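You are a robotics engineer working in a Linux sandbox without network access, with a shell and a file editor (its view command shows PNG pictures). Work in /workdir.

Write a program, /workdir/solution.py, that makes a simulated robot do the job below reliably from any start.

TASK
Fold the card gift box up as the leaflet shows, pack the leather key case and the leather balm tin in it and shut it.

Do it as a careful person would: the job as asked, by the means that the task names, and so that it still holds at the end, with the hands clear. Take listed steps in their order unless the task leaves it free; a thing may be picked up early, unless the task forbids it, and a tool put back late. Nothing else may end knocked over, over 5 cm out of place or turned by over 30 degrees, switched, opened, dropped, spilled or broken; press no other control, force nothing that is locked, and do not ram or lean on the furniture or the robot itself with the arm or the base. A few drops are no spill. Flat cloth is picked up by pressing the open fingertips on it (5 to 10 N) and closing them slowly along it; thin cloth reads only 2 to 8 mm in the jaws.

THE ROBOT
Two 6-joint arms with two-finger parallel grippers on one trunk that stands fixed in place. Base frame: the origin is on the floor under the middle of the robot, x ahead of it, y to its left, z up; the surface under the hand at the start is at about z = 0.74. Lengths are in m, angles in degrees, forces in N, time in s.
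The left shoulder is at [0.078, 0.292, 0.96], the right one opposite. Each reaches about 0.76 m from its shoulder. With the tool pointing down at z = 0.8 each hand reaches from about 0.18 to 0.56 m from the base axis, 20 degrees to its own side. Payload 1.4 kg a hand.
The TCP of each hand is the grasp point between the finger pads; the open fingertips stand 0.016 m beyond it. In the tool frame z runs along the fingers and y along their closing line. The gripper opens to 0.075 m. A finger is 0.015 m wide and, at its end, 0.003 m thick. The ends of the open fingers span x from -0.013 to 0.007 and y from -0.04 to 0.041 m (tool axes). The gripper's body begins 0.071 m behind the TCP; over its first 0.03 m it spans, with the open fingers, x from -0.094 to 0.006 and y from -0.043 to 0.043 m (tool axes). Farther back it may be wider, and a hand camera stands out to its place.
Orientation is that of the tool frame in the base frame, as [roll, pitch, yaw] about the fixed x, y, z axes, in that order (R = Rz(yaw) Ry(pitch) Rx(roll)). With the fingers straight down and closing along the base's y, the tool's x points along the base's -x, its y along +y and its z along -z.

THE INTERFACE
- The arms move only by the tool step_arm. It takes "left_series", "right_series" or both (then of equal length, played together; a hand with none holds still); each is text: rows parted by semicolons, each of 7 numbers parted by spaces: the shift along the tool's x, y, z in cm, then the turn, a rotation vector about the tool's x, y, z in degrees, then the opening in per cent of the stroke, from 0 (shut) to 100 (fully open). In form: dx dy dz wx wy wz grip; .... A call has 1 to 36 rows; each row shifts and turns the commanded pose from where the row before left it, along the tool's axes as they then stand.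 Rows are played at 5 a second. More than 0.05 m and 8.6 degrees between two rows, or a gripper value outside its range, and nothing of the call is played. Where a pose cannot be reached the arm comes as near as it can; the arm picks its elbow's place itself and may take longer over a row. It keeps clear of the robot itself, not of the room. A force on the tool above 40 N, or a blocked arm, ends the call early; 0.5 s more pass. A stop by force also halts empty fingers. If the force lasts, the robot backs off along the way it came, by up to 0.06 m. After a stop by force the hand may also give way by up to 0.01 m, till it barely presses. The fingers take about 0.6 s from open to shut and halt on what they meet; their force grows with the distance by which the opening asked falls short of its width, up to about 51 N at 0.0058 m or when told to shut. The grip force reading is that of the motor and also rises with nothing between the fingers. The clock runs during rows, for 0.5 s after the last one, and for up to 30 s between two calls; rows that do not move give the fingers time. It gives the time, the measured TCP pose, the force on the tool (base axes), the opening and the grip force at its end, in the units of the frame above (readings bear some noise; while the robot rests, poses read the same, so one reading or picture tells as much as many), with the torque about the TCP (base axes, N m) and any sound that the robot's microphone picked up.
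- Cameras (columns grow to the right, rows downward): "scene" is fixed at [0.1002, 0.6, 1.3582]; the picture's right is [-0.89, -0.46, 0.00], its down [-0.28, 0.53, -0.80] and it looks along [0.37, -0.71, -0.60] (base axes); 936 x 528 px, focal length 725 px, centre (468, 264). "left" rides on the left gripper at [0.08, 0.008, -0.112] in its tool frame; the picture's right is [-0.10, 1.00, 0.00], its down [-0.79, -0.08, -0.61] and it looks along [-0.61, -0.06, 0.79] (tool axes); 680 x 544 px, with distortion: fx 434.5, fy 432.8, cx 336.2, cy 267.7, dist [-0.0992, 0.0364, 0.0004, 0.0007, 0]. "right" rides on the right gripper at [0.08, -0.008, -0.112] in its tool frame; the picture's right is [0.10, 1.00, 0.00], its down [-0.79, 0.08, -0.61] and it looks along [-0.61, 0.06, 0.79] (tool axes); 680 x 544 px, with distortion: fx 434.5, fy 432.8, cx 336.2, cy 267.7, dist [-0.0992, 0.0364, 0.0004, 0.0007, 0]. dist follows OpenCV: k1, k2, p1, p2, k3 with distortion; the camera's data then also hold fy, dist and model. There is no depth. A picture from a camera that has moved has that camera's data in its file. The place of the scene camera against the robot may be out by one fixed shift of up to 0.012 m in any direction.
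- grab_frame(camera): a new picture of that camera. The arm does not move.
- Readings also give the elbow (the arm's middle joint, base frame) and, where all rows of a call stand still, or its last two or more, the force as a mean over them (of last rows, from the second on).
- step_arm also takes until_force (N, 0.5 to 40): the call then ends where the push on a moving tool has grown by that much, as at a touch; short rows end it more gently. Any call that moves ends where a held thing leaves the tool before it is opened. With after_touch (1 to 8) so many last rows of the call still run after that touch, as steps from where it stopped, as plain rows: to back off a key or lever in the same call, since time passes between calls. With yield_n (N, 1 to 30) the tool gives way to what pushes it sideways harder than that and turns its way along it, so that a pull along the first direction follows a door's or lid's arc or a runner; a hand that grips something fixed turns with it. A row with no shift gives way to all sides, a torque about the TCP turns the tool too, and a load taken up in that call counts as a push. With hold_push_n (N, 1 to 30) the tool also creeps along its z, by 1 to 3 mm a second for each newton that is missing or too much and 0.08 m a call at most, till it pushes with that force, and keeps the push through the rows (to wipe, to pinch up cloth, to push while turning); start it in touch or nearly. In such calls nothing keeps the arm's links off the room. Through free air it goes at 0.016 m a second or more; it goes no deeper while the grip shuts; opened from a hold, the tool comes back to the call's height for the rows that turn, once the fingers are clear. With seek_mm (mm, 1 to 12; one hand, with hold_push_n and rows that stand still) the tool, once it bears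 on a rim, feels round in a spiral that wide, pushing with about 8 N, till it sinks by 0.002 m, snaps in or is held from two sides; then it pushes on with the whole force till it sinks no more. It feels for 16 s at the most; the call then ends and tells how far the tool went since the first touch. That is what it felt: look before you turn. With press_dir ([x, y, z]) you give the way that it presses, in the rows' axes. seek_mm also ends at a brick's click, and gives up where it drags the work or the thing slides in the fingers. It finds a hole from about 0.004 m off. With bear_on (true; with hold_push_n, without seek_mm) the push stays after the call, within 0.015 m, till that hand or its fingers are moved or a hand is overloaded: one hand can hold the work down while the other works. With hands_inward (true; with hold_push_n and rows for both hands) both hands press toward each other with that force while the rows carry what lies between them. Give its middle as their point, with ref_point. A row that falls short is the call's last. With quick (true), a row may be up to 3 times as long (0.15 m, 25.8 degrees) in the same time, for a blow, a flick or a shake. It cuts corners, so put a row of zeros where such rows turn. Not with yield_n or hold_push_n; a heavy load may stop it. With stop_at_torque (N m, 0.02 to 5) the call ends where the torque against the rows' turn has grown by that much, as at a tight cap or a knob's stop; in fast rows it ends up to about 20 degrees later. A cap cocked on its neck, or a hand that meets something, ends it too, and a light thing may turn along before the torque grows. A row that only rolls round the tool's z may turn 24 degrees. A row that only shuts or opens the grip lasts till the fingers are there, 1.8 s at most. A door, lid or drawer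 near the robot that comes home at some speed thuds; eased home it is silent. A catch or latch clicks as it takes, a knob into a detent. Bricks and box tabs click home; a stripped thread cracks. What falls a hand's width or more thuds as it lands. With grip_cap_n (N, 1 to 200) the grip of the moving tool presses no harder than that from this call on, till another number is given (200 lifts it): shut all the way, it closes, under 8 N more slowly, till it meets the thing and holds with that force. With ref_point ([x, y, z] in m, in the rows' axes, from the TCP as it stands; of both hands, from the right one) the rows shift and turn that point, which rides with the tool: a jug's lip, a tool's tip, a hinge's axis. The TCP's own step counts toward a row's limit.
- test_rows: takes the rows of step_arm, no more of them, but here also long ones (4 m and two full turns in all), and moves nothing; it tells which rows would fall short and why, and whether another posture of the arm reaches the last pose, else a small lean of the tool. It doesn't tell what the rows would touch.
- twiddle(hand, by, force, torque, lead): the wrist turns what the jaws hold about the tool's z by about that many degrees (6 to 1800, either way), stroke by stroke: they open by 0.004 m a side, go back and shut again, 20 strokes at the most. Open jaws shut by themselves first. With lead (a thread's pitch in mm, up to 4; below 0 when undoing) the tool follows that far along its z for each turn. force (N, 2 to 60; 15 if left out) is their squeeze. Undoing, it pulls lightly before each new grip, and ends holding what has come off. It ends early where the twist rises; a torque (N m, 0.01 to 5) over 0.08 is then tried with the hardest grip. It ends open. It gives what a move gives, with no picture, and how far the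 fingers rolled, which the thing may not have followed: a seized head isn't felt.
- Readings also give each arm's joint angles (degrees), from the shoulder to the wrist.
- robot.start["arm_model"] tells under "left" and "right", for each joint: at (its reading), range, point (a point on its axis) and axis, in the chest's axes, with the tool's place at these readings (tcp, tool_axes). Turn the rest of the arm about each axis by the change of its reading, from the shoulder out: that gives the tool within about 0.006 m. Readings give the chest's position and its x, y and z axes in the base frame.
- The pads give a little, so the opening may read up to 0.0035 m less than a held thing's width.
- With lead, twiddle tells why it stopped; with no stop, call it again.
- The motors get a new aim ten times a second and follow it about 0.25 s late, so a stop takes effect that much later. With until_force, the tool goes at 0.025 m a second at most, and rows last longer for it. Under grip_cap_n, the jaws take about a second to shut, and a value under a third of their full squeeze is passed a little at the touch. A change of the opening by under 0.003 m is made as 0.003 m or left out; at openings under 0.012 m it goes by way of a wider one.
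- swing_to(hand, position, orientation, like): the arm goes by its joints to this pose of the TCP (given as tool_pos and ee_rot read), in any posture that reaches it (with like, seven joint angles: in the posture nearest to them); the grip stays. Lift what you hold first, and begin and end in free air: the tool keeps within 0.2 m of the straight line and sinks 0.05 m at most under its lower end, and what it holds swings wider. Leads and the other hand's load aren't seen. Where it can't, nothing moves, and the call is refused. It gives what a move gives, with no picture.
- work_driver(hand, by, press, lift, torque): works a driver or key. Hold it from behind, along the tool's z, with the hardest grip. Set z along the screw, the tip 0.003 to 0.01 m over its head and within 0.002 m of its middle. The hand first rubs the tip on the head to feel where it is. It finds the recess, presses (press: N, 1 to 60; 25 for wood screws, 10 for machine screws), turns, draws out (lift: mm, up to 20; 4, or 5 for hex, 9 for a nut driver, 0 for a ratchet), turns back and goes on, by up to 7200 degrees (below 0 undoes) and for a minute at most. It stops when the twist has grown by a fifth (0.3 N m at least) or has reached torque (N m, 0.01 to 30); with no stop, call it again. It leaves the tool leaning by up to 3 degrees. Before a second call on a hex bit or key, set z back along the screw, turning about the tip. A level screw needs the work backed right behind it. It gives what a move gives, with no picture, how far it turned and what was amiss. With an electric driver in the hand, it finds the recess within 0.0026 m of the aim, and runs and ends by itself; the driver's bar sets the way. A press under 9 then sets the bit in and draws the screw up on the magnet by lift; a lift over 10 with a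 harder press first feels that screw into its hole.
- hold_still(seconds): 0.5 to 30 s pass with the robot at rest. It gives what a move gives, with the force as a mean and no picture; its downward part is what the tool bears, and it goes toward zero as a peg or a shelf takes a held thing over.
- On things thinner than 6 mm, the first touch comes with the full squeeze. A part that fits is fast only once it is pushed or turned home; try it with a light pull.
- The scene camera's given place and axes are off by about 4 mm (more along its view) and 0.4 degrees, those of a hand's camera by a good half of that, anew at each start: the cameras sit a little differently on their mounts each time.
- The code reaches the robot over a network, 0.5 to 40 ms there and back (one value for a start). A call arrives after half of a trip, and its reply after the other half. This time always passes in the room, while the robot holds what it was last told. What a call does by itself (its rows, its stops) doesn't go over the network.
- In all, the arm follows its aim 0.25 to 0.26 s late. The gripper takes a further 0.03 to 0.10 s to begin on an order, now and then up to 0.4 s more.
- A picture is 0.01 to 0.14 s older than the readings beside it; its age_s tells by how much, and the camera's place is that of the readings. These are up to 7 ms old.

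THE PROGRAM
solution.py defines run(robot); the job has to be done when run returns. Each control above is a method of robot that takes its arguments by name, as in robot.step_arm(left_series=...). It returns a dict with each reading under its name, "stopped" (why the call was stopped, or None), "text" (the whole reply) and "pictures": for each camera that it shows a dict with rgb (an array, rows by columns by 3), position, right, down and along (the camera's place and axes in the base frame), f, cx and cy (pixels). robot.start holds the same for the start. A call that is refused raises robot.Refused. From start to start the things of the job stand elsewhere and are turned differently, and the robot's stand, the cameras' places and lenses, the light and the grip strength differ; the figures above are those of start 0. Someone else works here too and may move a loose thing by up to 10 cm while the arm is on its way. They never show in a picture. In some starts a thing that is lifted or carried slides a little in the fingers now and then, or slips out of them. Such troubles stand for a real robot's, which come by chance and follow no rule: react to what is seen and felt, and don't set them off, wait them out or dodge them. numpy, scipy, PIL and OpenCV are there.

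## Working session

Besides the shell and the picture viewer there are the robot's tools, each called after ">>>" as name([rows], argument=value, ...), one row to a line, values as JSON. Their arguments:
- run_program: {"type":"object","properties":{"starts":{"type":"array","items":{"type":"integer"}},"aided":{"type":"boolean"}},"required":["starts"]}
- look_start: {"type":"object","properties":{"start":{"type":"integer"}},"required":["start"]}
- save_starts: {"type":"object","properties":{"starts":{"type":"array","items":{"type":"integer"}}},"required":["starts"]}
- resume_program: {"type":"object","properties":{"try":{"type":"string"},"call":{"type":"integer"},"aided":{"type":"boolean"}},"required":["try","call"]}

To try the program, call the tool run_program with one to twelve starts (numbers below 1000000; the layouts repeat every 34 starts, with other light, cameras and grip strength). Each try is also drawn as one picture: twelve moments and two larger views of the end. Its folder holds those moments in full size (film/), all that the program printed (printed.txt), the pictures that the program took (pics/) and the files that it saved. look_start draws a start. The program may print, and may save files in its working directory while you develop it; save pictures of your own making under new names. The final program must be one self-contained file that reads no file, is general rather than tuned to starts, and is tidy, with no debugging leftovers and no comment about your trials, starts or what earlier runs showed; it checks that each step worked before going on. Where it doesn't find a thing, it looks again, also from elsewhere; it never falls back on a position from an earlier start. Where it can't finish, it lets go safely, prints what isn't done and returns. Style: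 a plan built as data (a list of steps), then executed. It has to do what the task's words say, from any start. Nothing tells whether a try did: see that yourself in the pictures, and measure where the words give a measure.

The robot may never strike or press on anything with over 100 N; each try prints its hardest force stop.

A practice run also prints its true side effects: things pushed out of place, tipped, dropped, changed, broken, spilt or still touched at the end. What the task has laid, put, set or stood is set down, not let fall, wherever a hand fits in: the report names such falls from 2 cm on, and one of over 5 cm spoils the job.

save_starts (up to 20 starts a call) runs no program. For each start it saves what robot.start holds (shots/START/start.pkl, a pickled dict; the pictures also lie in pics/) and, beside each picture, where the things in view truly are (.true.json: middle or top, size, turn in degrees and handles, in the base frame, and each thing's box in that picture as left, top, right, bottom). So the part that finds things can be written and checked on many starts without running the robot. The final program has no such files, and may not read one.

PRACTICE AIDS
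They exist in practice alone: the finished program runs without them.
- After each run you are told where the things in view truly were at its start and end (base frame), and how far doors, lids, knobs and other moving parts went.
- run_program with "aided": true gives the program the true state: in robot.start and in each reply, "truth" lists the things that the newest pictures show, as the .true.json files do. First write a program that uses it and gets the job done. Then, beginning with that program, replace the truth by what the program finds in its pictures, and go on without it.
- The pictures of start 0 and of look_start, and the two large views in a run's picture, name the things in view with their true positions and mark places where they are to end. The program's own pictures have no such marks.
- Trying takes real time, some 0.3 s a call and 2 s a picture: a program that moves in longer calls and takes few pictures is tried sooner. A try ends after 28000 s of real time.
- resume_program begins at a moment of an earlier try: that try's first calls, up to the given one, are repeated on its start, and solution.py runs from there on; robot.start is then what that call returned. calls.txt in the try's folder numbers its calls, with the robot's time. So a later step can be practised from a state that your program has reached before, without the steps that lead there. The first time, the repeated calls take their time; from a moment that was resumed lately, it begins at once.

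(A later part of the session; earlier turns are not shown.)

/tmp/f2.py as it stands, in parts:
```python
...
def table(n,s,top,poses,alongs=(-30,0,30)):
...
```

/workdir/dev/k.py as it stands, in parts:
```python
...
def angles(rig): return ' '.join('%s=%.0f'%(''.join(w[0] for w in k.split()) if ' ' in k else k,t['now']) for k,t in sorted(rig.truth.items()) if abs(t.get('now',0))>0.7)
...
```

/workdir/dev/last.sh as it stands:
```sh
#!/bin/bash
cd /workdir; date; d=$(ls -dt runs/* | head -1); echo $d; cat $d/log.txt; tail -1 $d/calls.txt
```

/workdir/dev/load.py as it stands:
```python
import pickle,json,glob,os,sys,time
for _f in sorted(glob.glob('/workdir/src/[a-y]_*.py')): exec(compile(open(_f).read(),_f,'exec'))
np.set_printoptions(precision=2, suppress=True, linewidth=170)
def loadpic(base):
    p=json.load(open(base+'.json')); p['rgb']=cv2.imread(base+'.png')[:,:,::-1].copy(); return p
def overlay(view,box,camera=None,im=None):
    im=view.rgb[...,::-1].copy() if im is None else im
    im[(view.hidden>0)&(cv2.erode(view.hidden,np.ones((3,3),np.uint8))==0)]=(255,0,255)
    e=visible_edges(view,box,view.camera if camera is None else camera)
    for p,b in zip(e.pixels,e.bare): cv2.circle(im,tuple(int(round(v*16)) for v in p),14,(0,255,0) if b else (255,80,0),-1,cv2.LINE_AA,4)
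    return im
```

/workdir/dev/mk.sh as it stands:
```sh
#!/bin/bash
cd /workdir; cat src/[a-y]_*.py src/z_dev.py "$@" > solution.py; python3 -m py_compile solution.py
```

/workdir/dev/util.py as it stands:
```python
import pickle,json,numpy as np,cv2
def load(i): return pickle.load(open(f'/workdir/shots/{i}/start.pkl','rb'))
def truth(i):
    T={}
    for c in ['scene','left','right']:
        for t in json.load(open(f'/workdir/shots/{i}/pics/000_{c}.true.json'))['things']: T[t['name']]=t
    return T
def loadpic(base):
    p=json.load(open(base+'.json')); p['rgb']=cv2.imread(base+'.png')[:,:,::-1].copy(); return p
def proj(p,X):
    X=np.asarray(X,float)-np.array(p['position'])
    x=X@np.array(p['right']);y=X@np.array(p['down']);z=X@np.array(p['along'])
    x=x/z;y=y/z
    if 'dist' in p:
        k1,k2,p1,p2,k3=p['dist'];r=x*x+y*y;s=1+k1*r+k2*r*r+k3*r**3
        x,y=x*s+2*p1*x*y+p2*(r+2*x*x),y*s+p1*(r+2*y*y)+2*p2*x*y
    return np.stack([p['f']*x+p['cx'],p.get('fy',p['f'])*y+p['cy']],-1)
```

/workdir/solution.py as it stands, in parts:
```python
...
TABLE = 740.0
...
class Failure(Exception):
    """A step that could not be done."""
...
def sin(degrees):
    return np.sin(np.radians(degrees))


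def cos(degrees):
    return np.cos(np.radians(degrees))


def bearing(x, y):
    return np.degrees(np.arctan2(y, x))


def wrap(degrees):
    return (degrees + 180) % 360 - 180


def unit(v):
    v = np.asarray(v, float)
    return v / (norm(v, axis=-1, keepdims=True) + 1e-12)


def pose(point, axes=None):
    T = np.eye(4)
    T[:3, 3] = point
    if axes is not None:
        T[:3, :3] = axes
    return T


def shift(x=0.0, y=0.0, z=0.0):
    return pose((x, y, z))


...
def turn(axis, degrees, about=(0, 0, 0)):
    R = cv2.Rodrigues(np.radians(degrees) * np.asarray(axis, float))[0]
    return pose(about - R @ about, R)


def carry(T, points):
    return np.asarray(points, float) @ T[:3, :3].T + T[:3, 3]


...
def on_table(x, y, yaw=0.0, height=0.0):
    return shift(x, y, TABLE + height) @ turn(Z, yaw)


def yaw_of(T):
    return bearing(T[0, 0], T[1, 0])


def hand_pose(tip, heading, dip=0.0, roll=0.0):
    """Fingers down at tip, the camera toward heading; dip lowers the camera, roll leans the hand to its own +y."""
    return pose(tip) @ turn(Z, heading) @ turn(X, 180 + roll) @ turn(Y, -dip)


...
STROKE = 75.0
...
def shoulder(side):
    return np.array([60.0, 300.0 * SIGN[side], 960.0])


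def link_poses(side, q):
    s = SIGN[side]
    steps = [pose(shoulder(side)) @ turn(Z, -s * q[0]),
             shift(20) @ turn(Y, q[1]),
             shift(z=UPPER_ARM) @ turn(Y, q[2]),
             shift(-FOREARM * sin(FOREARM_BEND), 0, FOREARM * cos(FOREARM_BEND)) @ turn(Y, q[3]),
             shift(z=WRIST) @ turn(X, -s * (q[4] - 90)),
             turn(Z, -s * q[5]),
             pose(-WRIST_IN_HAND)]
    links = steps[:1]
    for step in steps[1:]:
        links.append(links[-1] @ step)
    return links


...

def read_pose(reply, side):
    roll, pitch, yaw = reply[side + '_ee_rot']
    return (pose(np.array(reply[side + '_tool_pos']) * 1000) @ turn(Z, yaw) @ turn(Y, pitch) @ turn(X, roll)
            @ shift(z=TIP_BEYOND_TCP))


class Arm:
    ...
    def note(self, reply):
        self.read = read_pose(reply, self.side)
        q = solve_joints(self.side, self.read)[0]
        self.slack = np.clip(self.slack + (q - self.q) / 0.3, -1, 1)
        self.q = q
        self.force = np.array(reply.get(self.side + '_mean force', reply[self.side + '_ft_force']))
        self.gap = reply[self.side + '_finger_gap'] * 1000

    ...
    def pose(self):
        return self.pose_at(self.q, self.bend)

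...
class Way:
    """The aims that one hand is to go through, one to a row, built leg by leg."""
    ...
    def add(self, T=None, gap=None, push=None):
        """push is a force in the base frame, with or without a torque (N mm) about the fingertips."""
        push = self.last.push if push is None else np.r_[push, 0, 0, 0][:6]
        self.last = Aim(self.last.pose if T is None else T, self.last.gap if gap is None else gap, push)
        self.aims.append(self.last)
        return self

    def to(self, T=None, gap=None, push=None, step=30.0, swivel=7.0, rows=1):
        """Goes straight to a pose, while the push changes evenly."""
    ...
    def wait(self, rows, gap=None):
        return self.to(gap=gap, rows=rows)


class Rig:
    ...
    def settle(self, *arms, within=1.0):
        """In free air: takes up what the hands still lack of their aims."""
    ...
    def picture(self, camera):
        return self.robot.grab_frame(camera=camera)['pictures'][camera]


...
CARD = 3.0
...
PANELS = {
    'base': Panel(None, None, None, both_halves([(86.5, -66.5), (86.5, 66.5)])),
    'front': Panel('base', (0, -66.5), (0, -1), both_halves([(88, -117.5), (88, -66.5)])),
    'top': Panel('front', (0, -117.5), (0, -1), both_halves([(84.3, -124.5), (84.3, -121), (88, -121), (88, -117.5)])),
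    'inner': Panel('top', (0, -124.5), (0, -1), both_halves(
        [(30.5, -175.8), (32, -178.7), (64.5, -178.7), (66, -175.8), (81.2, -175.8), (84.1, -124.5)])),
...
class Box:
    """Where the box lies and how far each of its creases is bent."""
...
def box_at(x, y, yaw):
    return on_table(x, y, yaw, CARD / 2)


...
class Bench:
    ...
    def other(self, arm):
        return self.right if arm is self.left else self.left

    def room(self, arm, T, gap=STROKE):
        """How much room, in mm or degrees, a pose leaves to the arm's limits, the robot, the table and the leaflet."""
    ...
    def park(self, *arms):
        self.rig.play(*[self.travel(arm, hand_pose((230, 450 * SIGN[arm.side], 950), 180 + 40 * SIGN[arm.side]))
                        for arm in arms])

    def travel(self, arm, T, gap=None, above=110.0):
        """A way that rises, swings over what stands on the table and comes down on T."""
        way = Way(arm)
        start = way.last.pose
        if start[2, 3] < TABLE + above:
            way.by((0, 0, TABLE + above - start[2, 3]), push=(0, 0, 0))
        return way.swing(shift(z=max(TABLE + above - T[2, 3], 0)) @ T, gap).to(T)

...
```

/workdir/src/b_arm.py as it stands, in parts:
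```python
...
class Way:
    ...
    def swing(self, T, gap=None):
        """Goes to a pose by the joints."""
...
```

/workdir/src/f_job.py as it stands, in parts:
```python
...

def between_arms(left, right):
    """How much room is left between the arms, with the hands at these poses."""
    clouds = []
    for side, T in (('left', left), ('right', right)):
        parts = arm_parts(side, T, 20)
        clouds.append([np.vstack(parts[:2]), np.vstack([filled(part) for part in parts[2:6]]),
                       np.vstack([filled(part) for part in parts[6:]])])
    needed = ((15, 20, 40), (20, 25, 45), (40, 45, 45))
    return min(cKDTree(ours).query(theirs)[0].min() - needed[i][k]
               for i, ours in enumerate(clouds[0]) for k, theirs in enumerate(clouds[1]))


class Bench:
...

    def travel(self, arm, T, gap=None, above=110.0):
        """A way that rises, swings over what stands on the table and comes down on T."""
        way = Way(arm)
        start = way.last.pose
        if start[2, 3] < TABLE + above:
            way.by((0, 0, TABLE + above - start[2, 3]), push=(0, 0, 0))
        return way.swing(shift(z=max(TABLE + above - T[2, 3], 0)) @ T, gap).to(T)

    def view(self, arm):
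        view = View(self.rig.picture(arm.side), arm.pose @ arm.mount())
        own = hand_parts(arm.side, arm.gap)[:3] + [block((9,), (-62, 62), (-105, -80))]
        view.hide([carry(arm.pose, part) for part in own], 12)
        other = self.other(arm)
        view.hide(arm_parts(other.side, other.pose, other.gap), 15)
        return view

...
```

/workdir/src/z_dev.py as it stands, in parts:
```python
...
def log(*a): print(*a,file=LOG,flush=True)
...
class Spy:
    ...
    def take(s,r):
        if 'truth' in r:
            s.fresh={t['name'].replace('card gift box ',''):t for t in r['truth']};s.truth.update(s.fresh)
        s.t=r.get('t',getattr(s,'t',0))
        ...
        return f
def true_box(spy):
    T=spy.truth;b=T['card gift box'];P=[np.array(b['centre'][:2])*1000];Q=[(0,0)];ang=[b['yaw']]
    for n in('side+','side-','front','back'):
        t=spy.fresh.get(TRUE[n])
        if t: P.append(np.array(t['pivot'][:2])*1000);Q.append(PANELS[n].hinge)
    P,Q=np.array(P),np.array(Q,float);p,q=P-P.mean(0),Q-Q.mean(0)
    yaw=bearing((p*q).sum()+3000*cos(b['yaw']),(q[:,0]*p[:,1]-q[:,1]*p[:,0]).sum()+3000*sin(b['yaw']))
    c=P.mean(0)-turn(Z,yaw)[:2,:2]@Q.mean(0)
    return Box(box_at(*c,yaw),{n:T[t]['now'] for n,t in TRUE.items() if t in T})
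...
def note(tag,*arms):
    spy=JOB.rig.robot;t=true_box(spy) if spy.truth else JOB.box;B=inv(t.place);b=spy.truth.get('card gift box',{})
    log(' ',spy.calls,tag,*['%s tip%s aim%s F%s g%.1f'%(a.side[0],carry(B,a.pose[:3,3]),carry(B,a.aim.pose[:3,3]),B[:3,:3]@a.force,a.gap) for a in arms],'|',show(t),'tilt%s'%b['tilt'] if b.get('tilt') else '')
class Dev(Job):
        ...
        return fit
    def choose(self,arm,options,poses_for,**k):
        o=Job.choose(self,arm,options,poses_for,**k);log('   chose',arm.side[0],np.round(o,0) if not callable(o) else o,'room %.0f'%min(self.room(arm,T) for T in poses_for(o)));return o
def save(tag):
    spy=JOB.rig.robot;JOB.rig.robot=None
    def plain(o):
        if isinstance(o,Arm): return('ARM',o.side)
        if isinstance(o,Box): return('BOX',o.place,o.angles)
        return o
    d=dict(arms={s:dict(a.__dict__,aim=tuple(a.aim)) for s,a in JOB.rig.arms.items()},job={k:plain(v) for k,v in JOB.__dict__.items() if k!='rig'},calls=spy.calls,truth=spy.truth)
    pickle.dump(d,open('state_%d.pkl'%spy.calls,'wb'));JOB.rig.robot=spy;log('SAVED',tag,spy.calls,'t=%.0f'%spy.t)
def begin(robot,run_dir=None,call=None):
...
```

```bash
cd /workdir/src && cat > g_fold.py <<'E'
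# ---------------------------------------------------------------- the job

KEPT = 0.595            # a crease keeps this share of the angle at which it is held
SQUEEZE = 200           # the grip cap that sets no limit
THINGS = {'key case': (100.0, 48.0, 20.0), 'balm tin': (52.0, 52.0, 21.0)}
SPOTS = [('front', (0, -92)), ('lid', (0, 180)), ('inner', (0, -150)), ('base', (0, 0)), ('back', (0, 92)),
         ('lid', (0, 225)), ('lid', (-55, 180)), ('lid', (55, 180)), ('inner', (-55, -150)), ('inner', (55, -150))] + [
    (name + mark, (112 * s, y)) for name, y in (('side', 0), ('front ear', -95), ('back ear', 92))
    for mark, s in (('+', 1), ('-', -1))]


def length_of(name):
    """How far a panel stands out from its crease."""
    return 58.3 if name == 'top' else ((np.array(PANELS[name].outline) - PANELS[name].hinge) @ PANELS[name].out).max()


def at_crease(frame, how, roll, out, up):
    """The hand with its fingers across a crease, rolled about it; up counts from the card's top."""
    heading, dip, along = how
    return (frame @ shift(along, out, up + CARD / 2 + 5 * sin(abs(dip))) @ turn(X, roll)
            @ hand_pose((0, 0, 0), heading, dip))


def by_faces(frame, how, angle, grip=25.0):
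    """The hand that holds a panel by its faces, with the fingertips at grip from the crease."""
    heading, dip, along = how
    return frame @ turn(X, angle - 90) @ hand_pose((along, 0, grip), heading, dip)


def by_top_edge(box, name, how, angle, lift=0.0):
    """The hand that holds an upright ear from above."""
    heading, dip = how
    frame = box.crease(name)
    up = np.sign(frame[2, 0])
    return frame @ turn(X, angle) @ shift(up * (4 + lift), 40) @ turn(Y, 90 * up) @ hand_pose((0, 0, 0), 90 + heading, dip)


def standing(point, how, lift=0.0):
    """The hand with its shut fingers standing on a point."""
    return hand_pose(point + (lift + 5 * sin(abs(how[1]))) * Z, *how)


def steps(start, end, step):
    return np.linspace(start, end, int(abs(end - start) / step) + 2)[1:]


class Job(Bench):

    def stances(self, arm, point, dips=(0, 12, 24, 36)):
        home = bearing(*(shoulder(arm.side) - point)[:2])
        return [(home + by, dip) for dip in dips for by in (0, 30, -30, 60, -60, 90, -90)]

    def flat_spots(self, *places):
        """Spots on panels that lie flat on the table, with the box at each of the places."""
        panels = self.box.panels()
        return [np.array([*spot, CARD / 2]) for name, spot in SPOTS
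                if abs(carry(panels[name], (*spot, 0))[2] - TABLE) < 4.5
                and all(carry(place, (*spot, 0))[0] > self.table_x + 25 for place in places)]

    def slide(self, goal):
        """Presses a fingertip of each hand on the card and slides it to goal."""
        start, best = self.box.place, (-np.inf,)
        spots = self.flat_spots(start, goal)
        stance = {}
        for arm in (self.left, self.right):
            for i, spot in enumerate(spots):
                points = [carry(place, spot) for place in (start, goal)]
                try:
                    stance[arm, i] = self.choose(arm, self.stances(arm, np.mean(points, 0)),
                                                 lambda how: [standing(point, how) for point in points], quiet=True)
                except Failure:
                    pass
        for i, k in np.ndindex(len(spots), len(spots)):
            if (self.left, i) in stance and (self.right, k) in stance and norm(spots[i] - spots[k]) > 170:
                grips = {self.left: (spots[i], stance[self.left, i]), self.right: (spots[k], stance[self.right, k])}
                worth = min(min(between_arms(*[standing(carry(place, spot), how) for spot, how in grips.values()])
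                                for place in (start, goal)), 30) - 0.3 * sum(how[1] for _, how in grips.values())
                if worth > best[0]:
                    best = worth, grips
                if worth > 22:
                    break
        if best[0] < -15:
            raise Failure('no way to slide the box')
        grips = best[1]

        def on(arm, place, lift=0.0):
            return standing(carry(place, grips[arm][0]), grips[arm][1], lift)

        self.rig.play(*[self.travel(arm, on(arm, start, 8), 0) for arm in grips])
        self.rig.settle(*grips, within=2)
        middle = np.mean([spot for spot, _ in grips.values()], 0)
        spin, run = wrap(yaw_of(goal) - yaw_of(start)), carry(goal, middle) - carry(start, middle)
        places = [pose(run * share) @ turn(Z, spin * share, carry(start, middle)) @ start
                  for share in np.linspace(0, 1, int(max(norm(run) / 12, abs(spin) / 4, 3)) + 1)]
        ways = []
        for arm in grips:
            way = Way(arm).to(on(arm, start), rows=2).to(push=-9 * Z, rows=2).wait(1)
            for before, place in zip(places, places[1:]):
                way.add(on(arm, place), push=2.5 * unit((on(arm, place) - on(arm, before))[:3, 3]) - 9 * Z)
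            ways.append(way.to(push=-3 * Z, rows=3).to(push=0 * Z).by(30 * Z, step=10))
        self.rig.play(*ways)
        self.box = Box(goal, self.box.angles)
        note('slid', *grips)

    def hold(self, arm, spots, beside, force=16.0, dips=(0, 12, 24, 36)):
        """Pins the card to the table with a fingertip, clear of the poses that the other hand will take."""
        options = [(*carry(self.box.place, (*spot, CARD / 2)), *how) for spot in spots
                   for how in self.stances(arm, carry(self.box.place, (*spot, 0)), dips)]
        chosen = self.choose(arm, options, lambda option: [standing(np.array(option[:3]), option[3:])], beside)
        point, how = np.array(chosen[:3]), chosen[3:]
        self.rig.play(self.travel(arm, standing(point, how, 8), 0))
        self.rig.settle(arm, within=2)
        self.rig.play(Way(arm).to(standing(point, how), rows=2).to(push=-force * Z, rows=3))
        note('holding', arm)

    def crease_grip(self, arm, name, peak):
        """How a hand can work a crease: its heading and dip, and the place along the crease."""
        frame, length = self.box.crease(name), length_of(name)
        alongs = (0, 25, -25) if name.startswith('side') else (0,)

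        def poses(how):
            return [at_crease(frame, how, 0, length - 33, 0), at_crease(frame, how, 44, 20, 20),
                    by_faces(frame, how, 90), by_faces(frame, how, peak, 30)]

        return self.choose(arm, [(heading, dip, along) for dip in (10, 0, 20, -10, 30, -20) for along in alongs
                                 for heading in (0, 180)], poses)

    def prise(self, arm, name, how):
        """Pins the parent with one finger and rolls the panel's edge up with the other."""
        frame, length, angle = self.box.crease(name), length_of(name), self.box.angles[name]
        down, inward = -frame[:3, 2], -frame[:3, 1]
        back = min(STROKE - 8 - length * cos(angle), 20)

        def rolled(roll, gap, back, lift=0.0):
            T = at_crease(frame, how, roll, -back + (gap / 2 + 1) * cos(roll), (gap / 2 + 1) * sin(roll) + lift)
            pinned = carry(frame, (how[2], -back + 12 * (roll < 0), 0)) - T[:3, 3]
            push = 22 * down + 3 * inward
            return T, np.r_[push, np.cross(pinned, push)]

        self.rig.play(Way(arm).to(rolled(-2.3, STROKE, back, 25)[0], STROKE).to(rolled(-2.3, STROKE, back, 6)[0], step=8))
        self.rig.settle(arm)
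        T, push = rolled(-2.3, STROKE, back)
        self.rig.play(Way(arm).to(T, step=4).to(push=push, rows=3).wait(2))
        T, push = rolled(-2.3, back + length * cos(angle), back)
        self.rig.play(Way(arm).to(T, 0, push, rows=3).wait(3), grip_cap_n=13)
        note('pinched', arm)
        way, first = Way(arm), np.clip(arm.gap - length * cos(angle), 3, 25)
        for bent in np.linspace(angle, 62, 9)[1:]:
            back = first * (62 - bent) / (62 - angle) + 1
            out, up = back + length * cos(bent), length * sin(bent)
            gap = np.hypot(out, up) - 1
            T, push = rolled(min(bearing(out, up), 44), gap, back)
            way.add(T, gap - 3, push)
        self.rig.play(way.wait(10), grip_cap_n=24)
        note('prised', arm)
        self.rig.play(Way(arm).to(gap=STROKE, push=(0, 0, 0), rows=2).by(-35 * down - 10 * inward), grip_cap_n=SQUEEZE)
        self.box.angles[name] = 22.0

    def take_by_faces(self, arm, name, how):
        """Shuts the fingers on a raised panel, which stands it upright. Returns how far from its crease they are."""
        frame = self.box.crease(name)
        inner = length_of(name) * cos(self.box.angles[name]) + 8 - STROKE
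        self.rig.play(Way(arm).to(at_crease(frame, how, 0, inner + STROKE / 2, 60), STROKE)
                      .to(at_crease(frame, how, 0, inner + STROKE / 2, 4), step=12))
        way = Way(arm)
        for gap in steps(STROKE, 0, 8):
            way.add(at_crease(frame, how, 0, gap / 2 + inner * gap / STROKE, 4), gap, -4 * frame[:3, 2])
        self.rig.play(way.wait(3))
        note('gripped', arm)
        tip = carry(inv(frame), arm.pose[:3, 3])
        self.box.place = pose(frame[:3, 1] * tip[1]) @ self.box.place
        return np.clip(tip[2], 8, length_of(name) - 10)

    def overbend(self, arm, name, how, grip, peak):
        """Holds a panel so far over that it springs back to where it is wanted."""
        frame, rest = self.box.crease(name), KEPT * peak
        way = Way(arm)
        for bent in steps(90, peak + 4, 6):
            way.add(by_faces(frame, how, bent, grip), push=-6 * frame[:3, 2])
        self.rig.play(way.wait(2))
        note('bent', arm)
        self.rig.rest(5)
        way = Way(arm)
        for bent in steps(peak + 4, rest, 6):
            way.add(by_faces(frame, how, bent, grip), push=-2 * frame[:3, 2])
        self.rig.play(way.wait(1).to(gap=40, push=(0, 0, 0), rows=3).to(by_faces(frame, how, rest, 85)))
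        self.box.angles[name] = rest
        note('released', arm)

    def ear_grip(self, arm, name):
        def poses(how):
            return [by_top_edge(self.box, name, how, angle) for angle in (0, 50, 100, 155)]

        how = self.choose(arm, [(heading, dip) for dip in (0, 10, -10, 20, -20, 30) for heading in (0, 180)], poses)
        return how, poses(how)

    def turn_ear(self, arm, name, how, peak=152.0):
        angle, rest = self.box.angles[name], KEPT * peak
        self.rig.play(self.travel(arm, by_top_edge(self.box, name, how, angle, 45), 36))
        self.rig.settle(arm)
        self.rig.play(Way(arm).to(by_top_edge(self.box, name, how, angle), step=12).to(gap=0, rows=4))
        note('ear', arm)
        way = Way(arm)
        for bent in steps(angle, peak, 8):
            way.add(by_top_edge(self.box, name, how, bent))
        self.rig.play(way.wait(2))
        note('turned', arm)
        self.rig.rest(5)
        way = Way(arm)
        for bent in steps(peak, rest, 8):
            way.add(by_top_edge(self.box, name, how, bent))
        self.rig.play(way.to(gap=30, rows=3).to(by_top_edge(self.box, name, how, rest, 70), step=15))
        self.box.angles[name] = rest
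        note('released', arm)

    def thing_grips(self, name):
        yaw = yaw_of(self.things[name])
        askew = (0, 15, -15, 25, -25) if name == 'key case' else (0, 30, -30, 60, -60, 90)
        return [(yaw + flip + by, dip, roll) for dip in (0, 15, -15, 30, -25, 40) for roll in (0, 8, -8)
                for by in askew for flip in (0, 180)]

    def put_aside(self, name, goal):
        """Takes a thing between the fingers and slides it over the table."""
        arm, start = self.left, self.things[name]

        def at(place, how, lift=0.0):
            heading, dip, roll = how
            return (pose(place[:3, 3]) @ turn(Z, wrap(yaw_of(place) - yaw_of(start)))
                    @ hand_pose((0, 0, 5 + 5 * sin(abs(dip)) + 35 * sin(abs(roll)) + lift), heading, dip, roll))

        how = self.choose(arm, self.thing_grips(name), lambda how: [at(start, how), at(goal, how)])
        self.rig.play(self.travel(arm, at(start, how, 35), STROKE))
        self.rig.settle(arm, within=1.5)
        self.rig.play(Way(arm).to(at(start, how), step=10).to(gap=0, rows=6), grip_cap_n=20)
        note('took', arm)
        self.rig.play(Way(arm).to(at(goal, how), step=20).wait(2))
        self.rig.play(Way(arm).to(gap=STROKE, rows=3).by(50 * Z), grip_cap_n=SQUEEZE)
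        self.things[name] = goal


E
python3 - <<'E'
s=open('/workdir/src/z_dev.py').read()
s=s.replace("""    def choose(self,arm,options,poses_for,**k):
        o=Job.choose(self,arm,options,poses_for,**k);log('   chose',arm.side[0],np.round(o,0) if not callable(o) else o,'room %.0f'%min(self.room(arm,T) for T in poses_for(o)));return o""","""    def choose(self,arm,options,poses_for,beside=(),quiet=False,**k):
        o=Job.choose(self,arm,options,poses_for,beside,**k)
        if not quiet: log('   chose',arm.side[0],np.round(o,0),'room %.0f'%min(self.room(arm,T) for T in poses_for(o)),*['apart %.0f'%min(between_arms(*((T,U) if arm is self.left else(U,T))) for T in poses_for(o) for U in beside)][:1] if len(beside) else [])
        return o
    def true_things(self):
        T=self.rig.robot.truth;self.things={n:on_table(*np.array(T['leather '+n]['centre'][:2])*1000,T['leather '+n]['yaw']) for n in THINGS}""")
open('/workdir/src/z_dev.py','w').write(s)
E
cat > /workdir/dev/x1.py <<'E'
def crease(j,arm,name,peak):
    how=j.crease_grip(arm,name,peak+4)
    for _ in range(4):
        j.rig.play(j.travel(arm,at_crease(j.box.crease(name),how,0,15,75),STROKE).wait(1));j.look(arm,{name:20})
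        if j.box.angles[name]>14: break
        j.prise(arm,name,how)
    grip=j.take_by_faces(arm,name,how);j.overbend(arm,name,how,grip,peak);j.look(arm,{name:15})
def ears(j,arm,kind,spots):
    G={n:j.ear_grip(arm,n) for n in(kind+'+',kind+'-')}
    j.rig.play(j.travel(arm,by_top_edge(j.box,kind+'+',G[kind+'+'][0],40,70),STROKE).wait(1));j.look(arm,{'side+':5,'side-':5},spread=(15,5))
    j.hold(j.other(arm),spots,[T for _,P in G.values() for T in P])
    for n in G:
        j.turn_ear(arm,n,G[n][0]);j.rig.play(Way(arm).wait(2,STROKE));j.look(arm,{n:15,'side+':5,'side-':5})
def experiment(robot):
    j=begin(robot,'019_start9',37);L,R=j.left,j.right;j.table_x=250;j.true_things()
    j.put_aside('balm tin',on_table(360,380,yaw_of(j.things['balm tin'])));j.put_aside('key case',on_table(460,370,yaw_of(j.things['key case'])))
    j.slide(box_at(400,-20,150));j.park(L);j.box=true_box(j.rig.robot);save('slid')
    for name in('side+','side-'): crease(j,R,name,146)
    save('sides')
    j.slide(box_at(400,50,175));j.park(R)
    ears(j,L,'front ear',[(0,180),(0,225),(0,140)]);save('front ears')
    j.slide(box_at(400,-50,190));j.park(L)
    ears(j,R,'back ear',[(0,-150),(0,-165)]);save('back ears')
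E
cd /workdir; dev/mk.sh dev/x1.py
cat > /workdir/dev/fake.py <<'E'
"""Dry run of solution.py with a kinematic stand-in for the robot: finds crashes and unreachable plans."""
import sys,os,pickle,numpy as np
os.makedirs('/tmp/fake',exist_ok=True);os.chdir('/tmp/fake')
G={};exec(compile(open('/workdir/solution.py').read(),'solution.py','exec'),G)
from scipy.spatial.transform import Rotation as Rot
class Fake:
    class Refused(Exception): pass
    def __init__(s,n):
        s.start=pickle.load(open(f'/workdir/shots/{n}/start.pkl','rb'));s.T={k:G['read_pose'](s.start,k)@G['shift'](z=-15) for k in('left','right')};s.g=dict(left=75,right=75);s.t=0
    def reply(s):
        r=dict(text='',stopped=None,t=s.t)
        for k,T in s.T.items(): r.update({k+'_tool_pos':T[:3,3]/1000,k+'_ee_rot':Rot.from_matrix(T[:3,:3]).as_euler('xyz',degrees=True),k+'_ft_force':[0,0,0],k+'_finger_gap':max(s.g[k],2.5)/1000})
        return r
    def step_arm(s,**k):
        J=G['JOB']
        for side in s.T:
            if side+'_series' in k:
                rows=k[side+'_series'].split(';');assert len(rows)<=36
                s.g[side]=float(rows[-1].split()[6])*.75;a=J.rig.arms[side];s.T[side]=G['link_poses'](side,a.goal)[-1]@G['shift'](z=-15)
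        s.t+=len(rows)*.2+.5;return s.reply()
    def hold_still(s,seconds): s.t+=seconds;return s.reply()
    def grab_frame(s,camera): return dict(s.reply(),pictures=s.start['pictures'])
Dev=G['Dev']
def look(self,arm,creases=None,**k): self.rig.robot.calls+=1;return G['Fit'](self.box,None,1.0,None)
Dev.look=look;G['true_box']=lambda spy:G['JOB'].box
play=G['Rig'].play
def checked(self,*ways,**o):
    J=G['JOB'];n=max(len(w.aims) for w in ways);worst=(99,);near=(99,)
    for i in range(n):
        P={a.side:a.aim for a in self.arms.values()};P.update({w.arm.side:w.aims[min(i,len(w.aims)-1)] for w in ways if w.aims})
        for w in ways: worst=min(worst,(round(J.room(w.arm,P[w.arm.side].pose,P[w.arm.side].gap)),w.arm.side,i,n))
        if np.linalg.norm((P['left'].pose-P['right'].pose)[:3,3])<400: near=min(near,(round(G['between_arms'](P['left'].pose,P['right'].pose)),i,n))
    if worst[0]<3 or near[0]<0: G['log']('   !!',self.robot.calls,sys._getframe(1).f_code.co_name,worst,near)
    return play(self,*ways,**o)
G['Rig'].play=checked
G['run'](Fake(int(sys.argv[1])))
print(''.join(l for l in open('log.txt') if len(sys.argv)>2 or 'tip[' not in l))
E
python3 dev/fake.py 9
```

```text
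   chose l [-82.   0.   0.] room 40
   chose l [134.   0.  -8.] room 21
   !! 41 put_aside (-9, 'left', 21, 25) (99,)
SAVED slid 48 t=37
   chose r [180  20   0] room 13
   !! 59 overbend (2, 'right', 10, 13) (99,)
   chose r [ 0 10  0] room 15
SAVED sides 81 t=106
   chose l [180   0] room 25
   chose l [0 0] room 62
   chose r [ 384. -129.  743. -182.    0.] room 83 apart 13
SAVED front ears 108 t=172
   chose r [180   0] room 45
   chose r [0 0] room 47
   chose l [374.  98. 743. 117.  36.] room 34 apart 18
SAVED back ears 132 t=236
```

```bash
cd /workdir; python3 - <<'E'
s=open('src/f_job.py').read()
a=s.index("    def travel(");b=s.index("    def view(")
s=s[:a]+'''    def over(self, arm, T, height):
        """The pose lifted to a height above the table, and drawn in or out as far as the reach asks."""
        rise = max(TABLE + height - T[2, 3], 0)
        inward = unit((shoulder(arm.side) - T[:3, 3]) * (1, 1, 0))
        poses = [pose(rise * (Z + share * inward)) @ T for share in (0, 0.15, -0.15, 0.3, -0.3, 0.5)]
        return max(poses, key=lambda U: min(self.room(arm, U), 10))

    def travel(self, arm, T, gap=None, height=100.0):
        """A way that rises, swings over what stands on the table and comes down on T."""
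        way = Way(arm)
        way.to(self.over(arm, way.last.pose, height), push=(0, 0, 0))
        return way.swing(self.over(arm, T, height), gap).to(T)

'''+s[b:]
open('src/f_job.py','w').write(s)
E
dev/mk.sh dev/x1.py; python3 dev/fake.py 9 | grep '!!'
```

```text
   !! 59 overbend (2, 'right', 10, 13) (99,)
```

>>> resume_program(try="019_start9", call=37, aided=true)

```text
start 9: the program ran to its end; ended at 203 s after 55 calls; force stops 0; side effects: none; picture: runs/022_start9/film.png
truly, at the start (base frame, m): card gift box middle [0.448, -0.058, 0.741], turned 148.0 degrees; leather key case middle [0.567, 0.209, 0.75], turned -21.0 degrees; card gift box inside top [0.447, -0.059, 0.743], turned 148.0 degrees; leather balm tin middle [0.443, 0.249, 0.75], turned -82.0 degrees; card gift box lid flap middle [0.311, -0.28, 0.741], turned to 0.0 degrees (shut 90.0, open 0.0); card gift box left lid wing middle [0.438, -0.266, 0.741], turned to 0.0 degrees (shut 90.0, open 0.0); card gift box lid middle [0.354, -0.21, 0.741], turned to -0.0 degrees (shut 90.0, open 0.0); card gift box right lid wing middle [0.267, -0.16, 0.741], turned to 0.0 degrees (shut 90.0, open 0.0); card gift box back wall middle [0.4, -0.136, 0.741], turned to -0.0 degrees (shut 90.0, open 0.0); card gift box left back ear middle [0.495, -0.195, 0.741], turned to 0.0 degrees (shut 90.0, open 0.0); card gift box right back ear middle [0.305, -0.077, 0.741], turned to 0.0 degrees (shut 90.0, open 0.0)
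truly, at the end (base frame, m): card gift box middle [0.427, 0.02, 0.742], turned 161.0 degrees; leather key case middle [0.468, 0.362, 0.75], turned -41.0 degrees; leather balm tin middle [0.359, 0.377, 0.75], turned -83.0 degrees; card gift box wall top middle [0.465, 0.135, 0.742], turned to 0.3 degrees (shut 90.0, open 0.0); card gift box front wall middle [0.456, 0.107, 0.742], turned to 0.0 degrees (shut 90.0, open 0.0); card gift box inner wall middle [0.474, 0.162, 0.742], turned to 0.0 degrees (shut 90.0, open 0.0); card gift box right side middle [0.341, 0.048, 0.767], turned to 82.3 degrees (shut 90.0, open 0.0); card gift box left side middle [0.532, -0.016, 0.747], turned to 12.8 degrees (shut 90.0, open 0.0); card gift box right back ear middle [0.31, -0.038, 0.767], turned to -3.7 degrees (shut 90.0, open 0.0); card gift box back wall middle [0.397, -0.068, 0.742], turned to -0.0 degrees (shut 90.0, open 0.0); card gift box left back ear middle [0.503, -0.102, 0.747], turned to 0.2 degrees (shut 90.0, open 0.0); card gift box lid middle [0.37, -0.15, 0.742], turned to 0.0 degrees (shut 90.0, open 0.0); card gift box right lid wing middle [0.273, -0.121, 0.742], turned to 0.6 degrees (shut 90.0, open 0.0); card gift box lid flap middle [0.343, -0.228, 0.742], turned to 0.4 degrees (shut 90.0, open 0.0); card gift box left lid wing middle [0.464, -0.185, 0.742], turned to 0.9 degrees (shut 90.0, open 0.0); gift box leaflet middle [0.775, -0.064, 0.873], turned -93.0 degrees
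truly, parts that move: card gift box lid flap turns from 90 (shut) to 0 (open) degrees: 0 at the start, 0 to 0.4 on the way, 0.4 at the end; card gift box left lid wing turns from 90 (shut) to 0 (open) degrees: 0 at the start, 0 to 0.9 on the way, 0.9 at the end; card gift box lid turns from 90 (shut) to 0 (open) degrees: -0 at the start, -0.2 to 0.2 on the way, 0 at the end; card gift box right lid wing turns from 90 (shut) to 0 (open) degrees: 0 at the start, 0 to 0.6 on the way, 0.6 at the end; card gift box back wall turns from 90 (shut) to 0 (open) degrees: -0 at the start, -0.2 to 1.3 on the way, -0 at the end; card gift box left back ear turns from 90 (shut) to 0 (open) degrees: 0 at the start, 0 to 0.4 on the way, 0.2 at the end; card gift box right back ear turns from 90 (shut) to 0 (open) degrees: 0 at the start, -16.6 to 0.1 on the way, -3.7 at the end; card gift box right front ear turns from 90 (shut) to 0 (open) degrees: -0 at the start, -16.3 to 0.1 on the way, -3.4 at the end
```

```bash
cd /workdir; dev/last.sh | cut -c1-250
```

```text
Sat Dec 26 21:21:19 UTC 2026
runs/022_start9
   chose l [-82.   0.   0.] room 40
  40 took l tip[ 169.4 -257.1    0.3] aim[ 165.8 -258.     3.5] F[2.  0.7 0.2] g51.1 | 448.3 -57.6 148.3  
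   chose l [134.   0.  -8.] room 21
  45 took l tip[  39.7 -291.2   10.6] aim[  39.3 -289.2    8.4] F[-3.2 -1.3  1.1] g49.9 | 448.3 -57.6 148.3  
  50 slid l tip[ 18.4 -92.7  31.4] aim[ 18.1 -91.5  31.5] F[ 1.4  1.  -1. ] g0.0 r tip[ 11.5 179.3  34.2] aim[ 14.9 180.4  31.5] F[-3.5 -3.3 -2.4] g0.0 | 414.9 -28.3 149.3  
SAVED slid 51 t=115
   chose r [180  20   0] room 13
  53 look r 1.00 413.3 -28.5 149.0  | true 414.8 -28.4 149.2 
  59 pinched r tip[107.5   5.8   0.2] aim[103.7  -0.1   1.8] F[ 4.3  2.  23.9] g66.3 | 413.2 -27.6 149.2  
   STOP 60 stopped in row 10 (right hand): the held thing left the tool; the commanded pose is now the measured one
   TEXT 60 stopped in row 10 (right hand): the held thing left the tool; the commanded pose is now the measured one
  60 prised r tip[109.4   4.6  24.8] aim[108.5   4.8  24.7] F[-1.  -2.2 20.8] g47.6 | 418.8 -32.0 148.8 s+=20 
  63 look r 0.99 418.2 -34.1 148.8 s+=20 | true 419.8 -33.8 148.9 s+=20
  65 gripped r tip[99.1  2.5 31.9] aim[116.2  12.5   7.2] F[ 2.7  6.3 21.5] g3.9 | 450.0 -42.0 147.0 s+=77 
  66 bent r tip[61.6  4.4 19.6] aim[71.9 10.4 16. ] F[4.9 3.3 9.2] g3.9 | 450.8 -42.0 147.8 s+=141 fe+=-7 be+=-7 
  68 released r tip[96.5  5.8 80.2] aim[101.6   5.9  84.9] F[-0.5  0.2 -1.8] g39.8 | 446.8 -43.2 148.9 s+=84 fe+=-4 be+=-4 
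  69 look r 0.83 443.9 -42.7 148.6 s+=87 | true 446.8 -43.2 148.9 s+=84
   chose r [ 0 10  0] room 15
  71 look r 0.94 443.9 -43.6 149.0  | true 446.8 -43.2 148.9 
  77 pinched r tip[-100.8   -0.2   -3.9] aim[-102.1   -0.5    1. ] F[-4.1 -3.3 19.3] g65.1 | 449.6 -45.0 148.7 s+=84 fe+=-4 be+=-4 
  78 prised r tip[-98.8   1.   12.5] aim[-106.1    0.3   20.8] F[ 3.8  2.7 26. ] g47.2 | 445.2 -42.8 149.4 s+=83 fe+=-4 be+=-4 s-=16 
  81 look r 0.96 448.8 -46.0 148.8 s-=15 | true 451.2 -45.0 148.8 s-=16
  83 gripped r tip[-124.     0.1    2.5] aim[-112.7   -2.7    6.4] F[-5.9 -6.1  0.7] g0.0 | 426.4 -35.4 149.8 ba=1 s+=83 fe+=-3 be+=-4 s-=5 w-=1 tilt5
  84 bent r tip[-122.1    2.     0.6] aim[-117.1   -2.6    4. ] F[ 1.4 -0.3  7.4] g0.0 | 426.4 -35.4 149.8 ba=1 s+=83 fe+=-3 be+=-4 s-=5 w-=1 tilt5
  86 released r tip[-109.3    2.2   84.9] aim[-109.8   -0.8   84.9] F[ 3.9  5.1 -0.6] g40.2 | 447.0 -37.8 146.3 s+=83 fe+=-3 be+=-4 s-=12 w-=1 
  87 look r 0.56 446.0 -38.6 146.5 s-=80 | true 447.0 -37.8 146.3 s-=12
SAVED sides 87 t=188
  91 slid l tip[  56.8 -110.3   34. ] aim[  56.8 -109.4   31.5] F[ 2.2  1.1 -2.3] g0.0 r tip[-12.8 155.8  30.9] aim[ -7.6 154.9  31.5] F[-0.2  0.3 -1.1] g0.0 | 426.7 19.8 161.3 s+=82 fe+=-3 be+=-4 s-=12 w-=1 
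   chose l [180   0] room 23
Traceback (most recent call last):
  File "solution.py", line 1141, in run
    try: experiment(robot)
         ~~~~~~~~~~^^^^^^^
  File "solution.py", line 1163, in experiment
    ears(j,L,'front ear',[(0,180),(0,225),(0,140)]);save('front ears')
    ~~~~^^^^^^^^^^^^^^^^^^^^^^^^^^^^^^^^^^^^^^^^^^^
  File "solution.py", line 1151, in ears
    G={n:j.ear_grip(arm,n) for n in(kind+'+',kind+'-')}
         ~~~~~~~~~~^^^^^^^
  File "solution.py", line 1017, in ear_grip
    how = self.choose(arm, [(heading, dip) for dip in (0, 10, -10, 20, -20, 30) for heading in (0, 180)], poses)
  File "solution.py", line 1115, in choose
    o=Job.choose(self,arm,options,poses_for,beside,**k)
  File "solution.py", line 742, in choose
    raise Failure('the %s hand cannot reach there' % arm.side)
<run_path>.Failure: the left hand cannot reach there

92 203.2 s step_arm
```

```bash
cd /workdir; cat > /tmp/t8.py <<'E'
import sys;sys.path.insert(0,'/workdir/dev')
from load import *
from util import truth
class R: start=pickle.load(open('/workdir/shots/9/start.pkl','rb'))
j=Job(R)
def best(box,name,arm,roll=44):
    frame=box.crease(name);out=(-99,)
    for how in[(h,d,a) for d in(10,0,20,-10,30,-20) for a in(0,35,-35) for h in(0,180)]:
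        m=99
        for T in(at_crease(frame,how,roll,20,20),at_crease(frame,how,0,18,0),by_faces(frame,how,90,30)):
            m=min(m,j.room(arm,T))
            if m<out[0]: break
        out=max(out,(m,how))
    return out
for i in range(34):
    T=truth(i);b=T['card gift box'];box=Box(box_at(*np.array(b['centre'][:2])*1000,b['yaw']));j.leaflet_x=box.place[0,3]+190
    lf=T.get('gift box leaflet')
    print(i,box.place[:2,3],b['yaw']%360,*['%s%s %3.0f'%(n[-1],a.side[0],best(box,n,a)[0]) for n in('side+','side-') for a in(j.right,j.left)],lf and(lf['centre'],lf['yaw'],lf['size']))
E
python3 /tmp/t8.py
```

```text
0 [315. -47.] 164.0 +r  21 +l   6 -r  44 -l  41 None
1 [355. -43.] 174.0 +r  45 +l  39 -r  35 -l  35 None
2 [ 433. -108.] 141.0 +r  48 +l -67 -r  49 -l -99 None
3 [349. -44.] 208.0 +r  22 +l  48 -r  48 -l  49 None
4 [ 479. -181.] 177.0 +r   8 +l -48 -r  31 -l -89 None
5 [ 455. -190.] 181.0 +r  13 +l -25 -r  32 -l -59 None
6 [ 493. -204.] 211.0 +r   4 +l -15 -r  15 -l -42 None
7 [377. -43.] 183.0 +r  39 +l  43 -r  33 -l  33 None
8 [407. -38.] 190.0 +r  20 +l  45 -r  38 -l  39 None
9 [448. -58.] 148.0 +r  48 +l -40 -r  48 -l -91 None
10 [483.  36.] 183.0 +r  -6 +l   6 -r -31 -l  12 None
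11 [439.  47.] 199.0 +r -16 +l  45 -r -44 -l  47 None
12 [437.  -6.] 168.0 +r  39 +l  -1 -r  41 -l  -7 None
13 [479. -77.] 183.0 +r  -0 +l -10 -r  -3 -l -22 None
14 [431. -70.] 186.0 +r  18 +l  39 -r  35 -l  30 None
15 [ 460. -148.] 207.0 +r  -2 +l  39 -r   5 -l  15 None
16 [350. -60.] 157.0 +r  48 +l  12 -r  48 -l  20 None
17 [435.  -8.] 175.0 +r  39 +l  12 -r  35 -l  23 None
18 [475. -43.] 185.0 +r  -2 +l  18 -r -10 -l  -0 None
19 [ 429. -101.] 210.0 +r  -3 +l  45 -r  15 -l  45 None
20 [ 326. -162.] 147.0 +r  47 +l -22 -r  49 -l -52 None
21 [ 390. -143.] 158.0 +r  48 +l -22 -r  48 -l -56 None
22 [ 458. -222.] 205.0 +r  14 +l -12 -r  49 -l -39 None
23 [363. -88.] 9.0 +r  37 +l  38 -r  39 -l  45 None
24 [ 500. -179.] 204.0 +r  -9 +l -19 -r -23 -l -32 None
25 [490. -78.] 150.0 +r  45 +l -82 -r  45 -l -99 None
26 [ 467. -198.] 348.0 +r  41 +l -99 -r  25 -l -74 None
27 [520. -66.] 163.0 +r  30 +l -71 -r   6 -l -99 None
28 [ 472. -182.] 174.0 +r  16 +l -51 -r  35 -l -93 None
29 [ 470. -132.] 201.0 +r  -9 +l  39 -r -17 -l  -8 None
30 [ 457. -190.] 178.0 +r  16 +l -31 -r  32 -l -71 None
31 [ 534. -169.] 173.0 +r  -8 +l -99 -r -27 -l -99 None
32 [344. -29.] 183.0 +r  30 +l  35 -r  33 -l  33 None
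33 [ 495. -111.] 186.0 +r  -8 +l -22 -r -24 -l -39 None
```

```bash
cd /workdir; python3 - <<'E'
s=open('src/g_fold.py').read()
a=s.index("    def flat_spots(");b=s.index("    def hold(")
s=s[:a]+'''    def carry_box(self, arm, goal):
        """Slides the box, which the hand holds, to goal."""
        start, way = self.box.place, Way(arm)
        held = inv(start) @ arm.aim.pose
        for place in places_between(start, goal):
            way.add(place @ held, push=-1.5 * Z)
        self.rig.play(way.wait(2))
        self.box = Box(goal, self.box.angles)
        note('carried', arm)

    def move_box(self, goal):
        """Takes the box by an upright side and slides it to goal."""
        def poses(option):
            name = 'side+' if option[0] > 0 else 'side-'
            return [by_faces(Box(place).crease(name), option[1:], self.box.angles[name], 32) for place in (self.box.place, goal)]

        options = [(s, heading, dip, 0) for dip in (0, 12, -12, 24) for s in (1, -1) for heading in (0, 180)]
        for arm in (self.left, self.right):
            try:
                option = self.choose(arm, options, poses, enough=25)
                break
            except Failure:
                continue
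        self.park(self.other(arm))
        T = poses(option)[0]
        self.rig.play(self.travel(arm, T @ shift(z=-40), 50).to(T, step=14).to(gap=0, rows=4))
        self.carry_box(arm, goal)
        self.rig.play(Way(arm).to(gap=40, push=0 * Z, rows=3).to(arm.aim.pose @ shift(z=-60)))

'''+s[b:]
a=s.index("SPOTS = ");b=s.index("def length_of")
s=s[:a]+"\n\n"+s[b:]
s=s.replace('''class Job(Bench):
''','''def places_between(start, goal):
    middle = (0, 50, 0)
    spin, run = wrap(yaw_of(goal) - yaw_of(start)), carry(goal, middle) - carry(start, middle)
    return [pose(run * share) @ turn(Z, spin * share, carry(start, middle)) @ start
            for share in steps(0, 1, 1 / max(norm(run) / 18, abs(spin) / 5, 2))]


class Job(Bench):
''')
a=s.index("        way, first = Way(arm), np.clip");b=s.index("    def overbend(")
s=s[:a]+'''        way, first = Way(arm), np.clip(arm.gap - length * cos(angle), 3, 25)
        for share in steps(0, 1, 0.14):
            bent, back = angle + (58 - angle) * share, first * (1 - share) + 1
            out, up = back + length * cos(bent), length * sin(bent)
            roll, gap = min(bearing(out, up), 44), np.hypot(out, up) - 1
            T, push = rolled(roll, gap, back)
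            way.add(T, gap - 3 - 9 * share, push)
        slipped = self.rig.play(way.wait(8), grip_cap_n=24)
        note('prised', arm)
        if slipped:
            return None
        way = Way(arm)
        for roll in steps(roll, 0, 7):
            T, push = rolled(roll, STROKE - 10, 1)
            way.add(T, STROKE - 10, push * 0.6)
        self.rig.play(way.wait(1), grip_cap_n=SQUEEZE)
        note('unrolled', arm)
        return self.stand_up(arm, name, how, 22.0)

    def stand_up(self, arm, name, how, angle):
        """With one finger in the crease, shuts the fingers on a raised panel, which stands it upright.

        Returns how far from the crease they then hold it.
        """
        frame, length = self.box.crease(name), length_of(name)
        depth, way = length * sin(angle), Way(arm)
        for bent in steps(angle - 5, 90, 6):
            climbed = max(length - depth / sin(min(bent, max(angle, 50))), 0)
            gap = (length - climbed) * cos(bent)
            way.add(at_crease(frame, how, 0, climbed * cos(bent) + gap / 2, climbed * sin(bent)), max(gap - 5, 0),
                    -10 * frame[:3, 2])
        self.rig.play(way.to(gap=0, rows=2).to(push=-3 * frame[:3, 2], rows=2))
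        note('gripped', arm)
        if not 1.0 < arm.gap < 6.5:
            return None
        grip = np.clip(carry(inv(frame), arm.pose[:3, 3])[2], 6, length - 8)
        self.rig.play(Way(arm).to(by_faces(frame, how, 90, grip), rows=2))
        self.box.angles[name] = 90.0
        return grip

'''+s[b:]
open('src/g_fold.py','w').write(s)
E
cat > /workdir/dev/x1.py <<'E'
def crease(j,arm,name,peak,goal=None):
    how=j.crease_grip(arm,name,peak+4 if goal is None else 90)
    for _ in range(4):
        j.rig.play(j.travel(arm,at_crease(j.box.crease(name),how,0,15,75),STROKE).wait(1),grip_cap_n=SQUEEZE);j.look(arm,{name:20})
        grip=j.prise(arm,name,how)
        if grip: break
    if goal is not None: j.carry_box(arm,goal)
    j.overbend(arm,name,how,grip,peak);j.look(arm,{name:15})
def ears(j,arm,kind,spots):
    G={n:j.ear_grip(arm,n) for n in(kind+'+',kind+'-')}
    j.rig.play(j.travel(arm,by_top_edge(j.box,kind+'+',G[kind+'+'][0],40,70),STROKE).wait(1));j.look(arm,{'side+':5,'side-':5},spread=(15,5))
    j.hold(j.other(arm),spots,[T for _,P in G.values() for T in P])
    for n in G:
        j.turn_ear(arm,n,G[n][0]);j.rig.play(Way(arm).wait(2,STROKE));j.look(arm,{n:15,'side+':5,'side-':5})
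def experiment(robot):
    j=begin(robot,'019_start9',37);L,R=j.left,j.right;j.table_x=250;j.true_things()
    j.put_aside('balm tin',on_table(360,380,yaw_of(j.things['balm tin'])));j.put_aside('key case',on_table(460,370,yaw_of(j.things['key case'])))
    j.park(L);save('aside')
    crease(j,R,'side+',146,box_at(400,-20,150));crease(j,R,'side-',146)
    save('sides')
    j.move_box(box_at(400,50,175));j.park(R)
    ears(j,L,'front ear',[(0,180),(0,225),(0,140)]);save('front ears')
    j.move_box(box_at(400,-50,190));j.park(L)
    ears(j,R,'back ear',[(0,-150),(0,-165)]);save('back ears')
E
dev/mk.sh dev/x1.py; python3 dev/fake.py 9
```

```text
   chose l [-82.   0.   0.] room 40
   chose l [134.   0.  -8.] room 21
SAVED aside 46 t=26
   chose r [180  10   0] room 45
   !! 56 overbend (-4, 'right', 10, 13) (99,)
   chose r [ 0 10  0] room 15
SAVED sides 76 t=93
   chose l [1 0 0 0] room 71
   chose l [180   0] room 25
   chose l [0 0] room 62
   chose r [ 384. -129.  743. -182.    0.] room 83 apart 13
SAVED front ears 102 t=160
   chose l [1 0 0 0] room 71
   chose r [180   0] room 45
   chose r [0 0] room 47
   chose l [374.  98. 743. 117.  36.] room 34 apart 18
SAVED back ears 128 t=228
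```

```bash
cd /workdir; python3 - <<'E'
s=open('src/g_fold.py').read()
s=s.replace("def crease_grip(self, arm, name, peak):","def crease_grip(self, arm, name, peak, goal=None):")
s=s.replace("""        alongs = (0, 25, -25) if""","""        later = frame if goal is None else Box(goal).crease(name)
        alongs = (0, 25, -25) if""")
s=s.replace("by_faces(frame, how, 90), by_faces(frame, how, peak, 30)]","by_faces(frame, how, 90), by_faces(later, how, 90), by_faces(later, how, peak, 27)]")
open('src/g_fold.py','w').write(s)
E
sed -i 's/how=j.crease_grip(arm,name,peak+4 if goal is None else 90)/how=j.crease_grip(arm,name,peak+4,goal)/' dev/x1.py; dev/mk.sh dev/x1.py; python3 dev/fake.py 9 | grep -A1 -B1 '!!'
```

```text
(no output)
```

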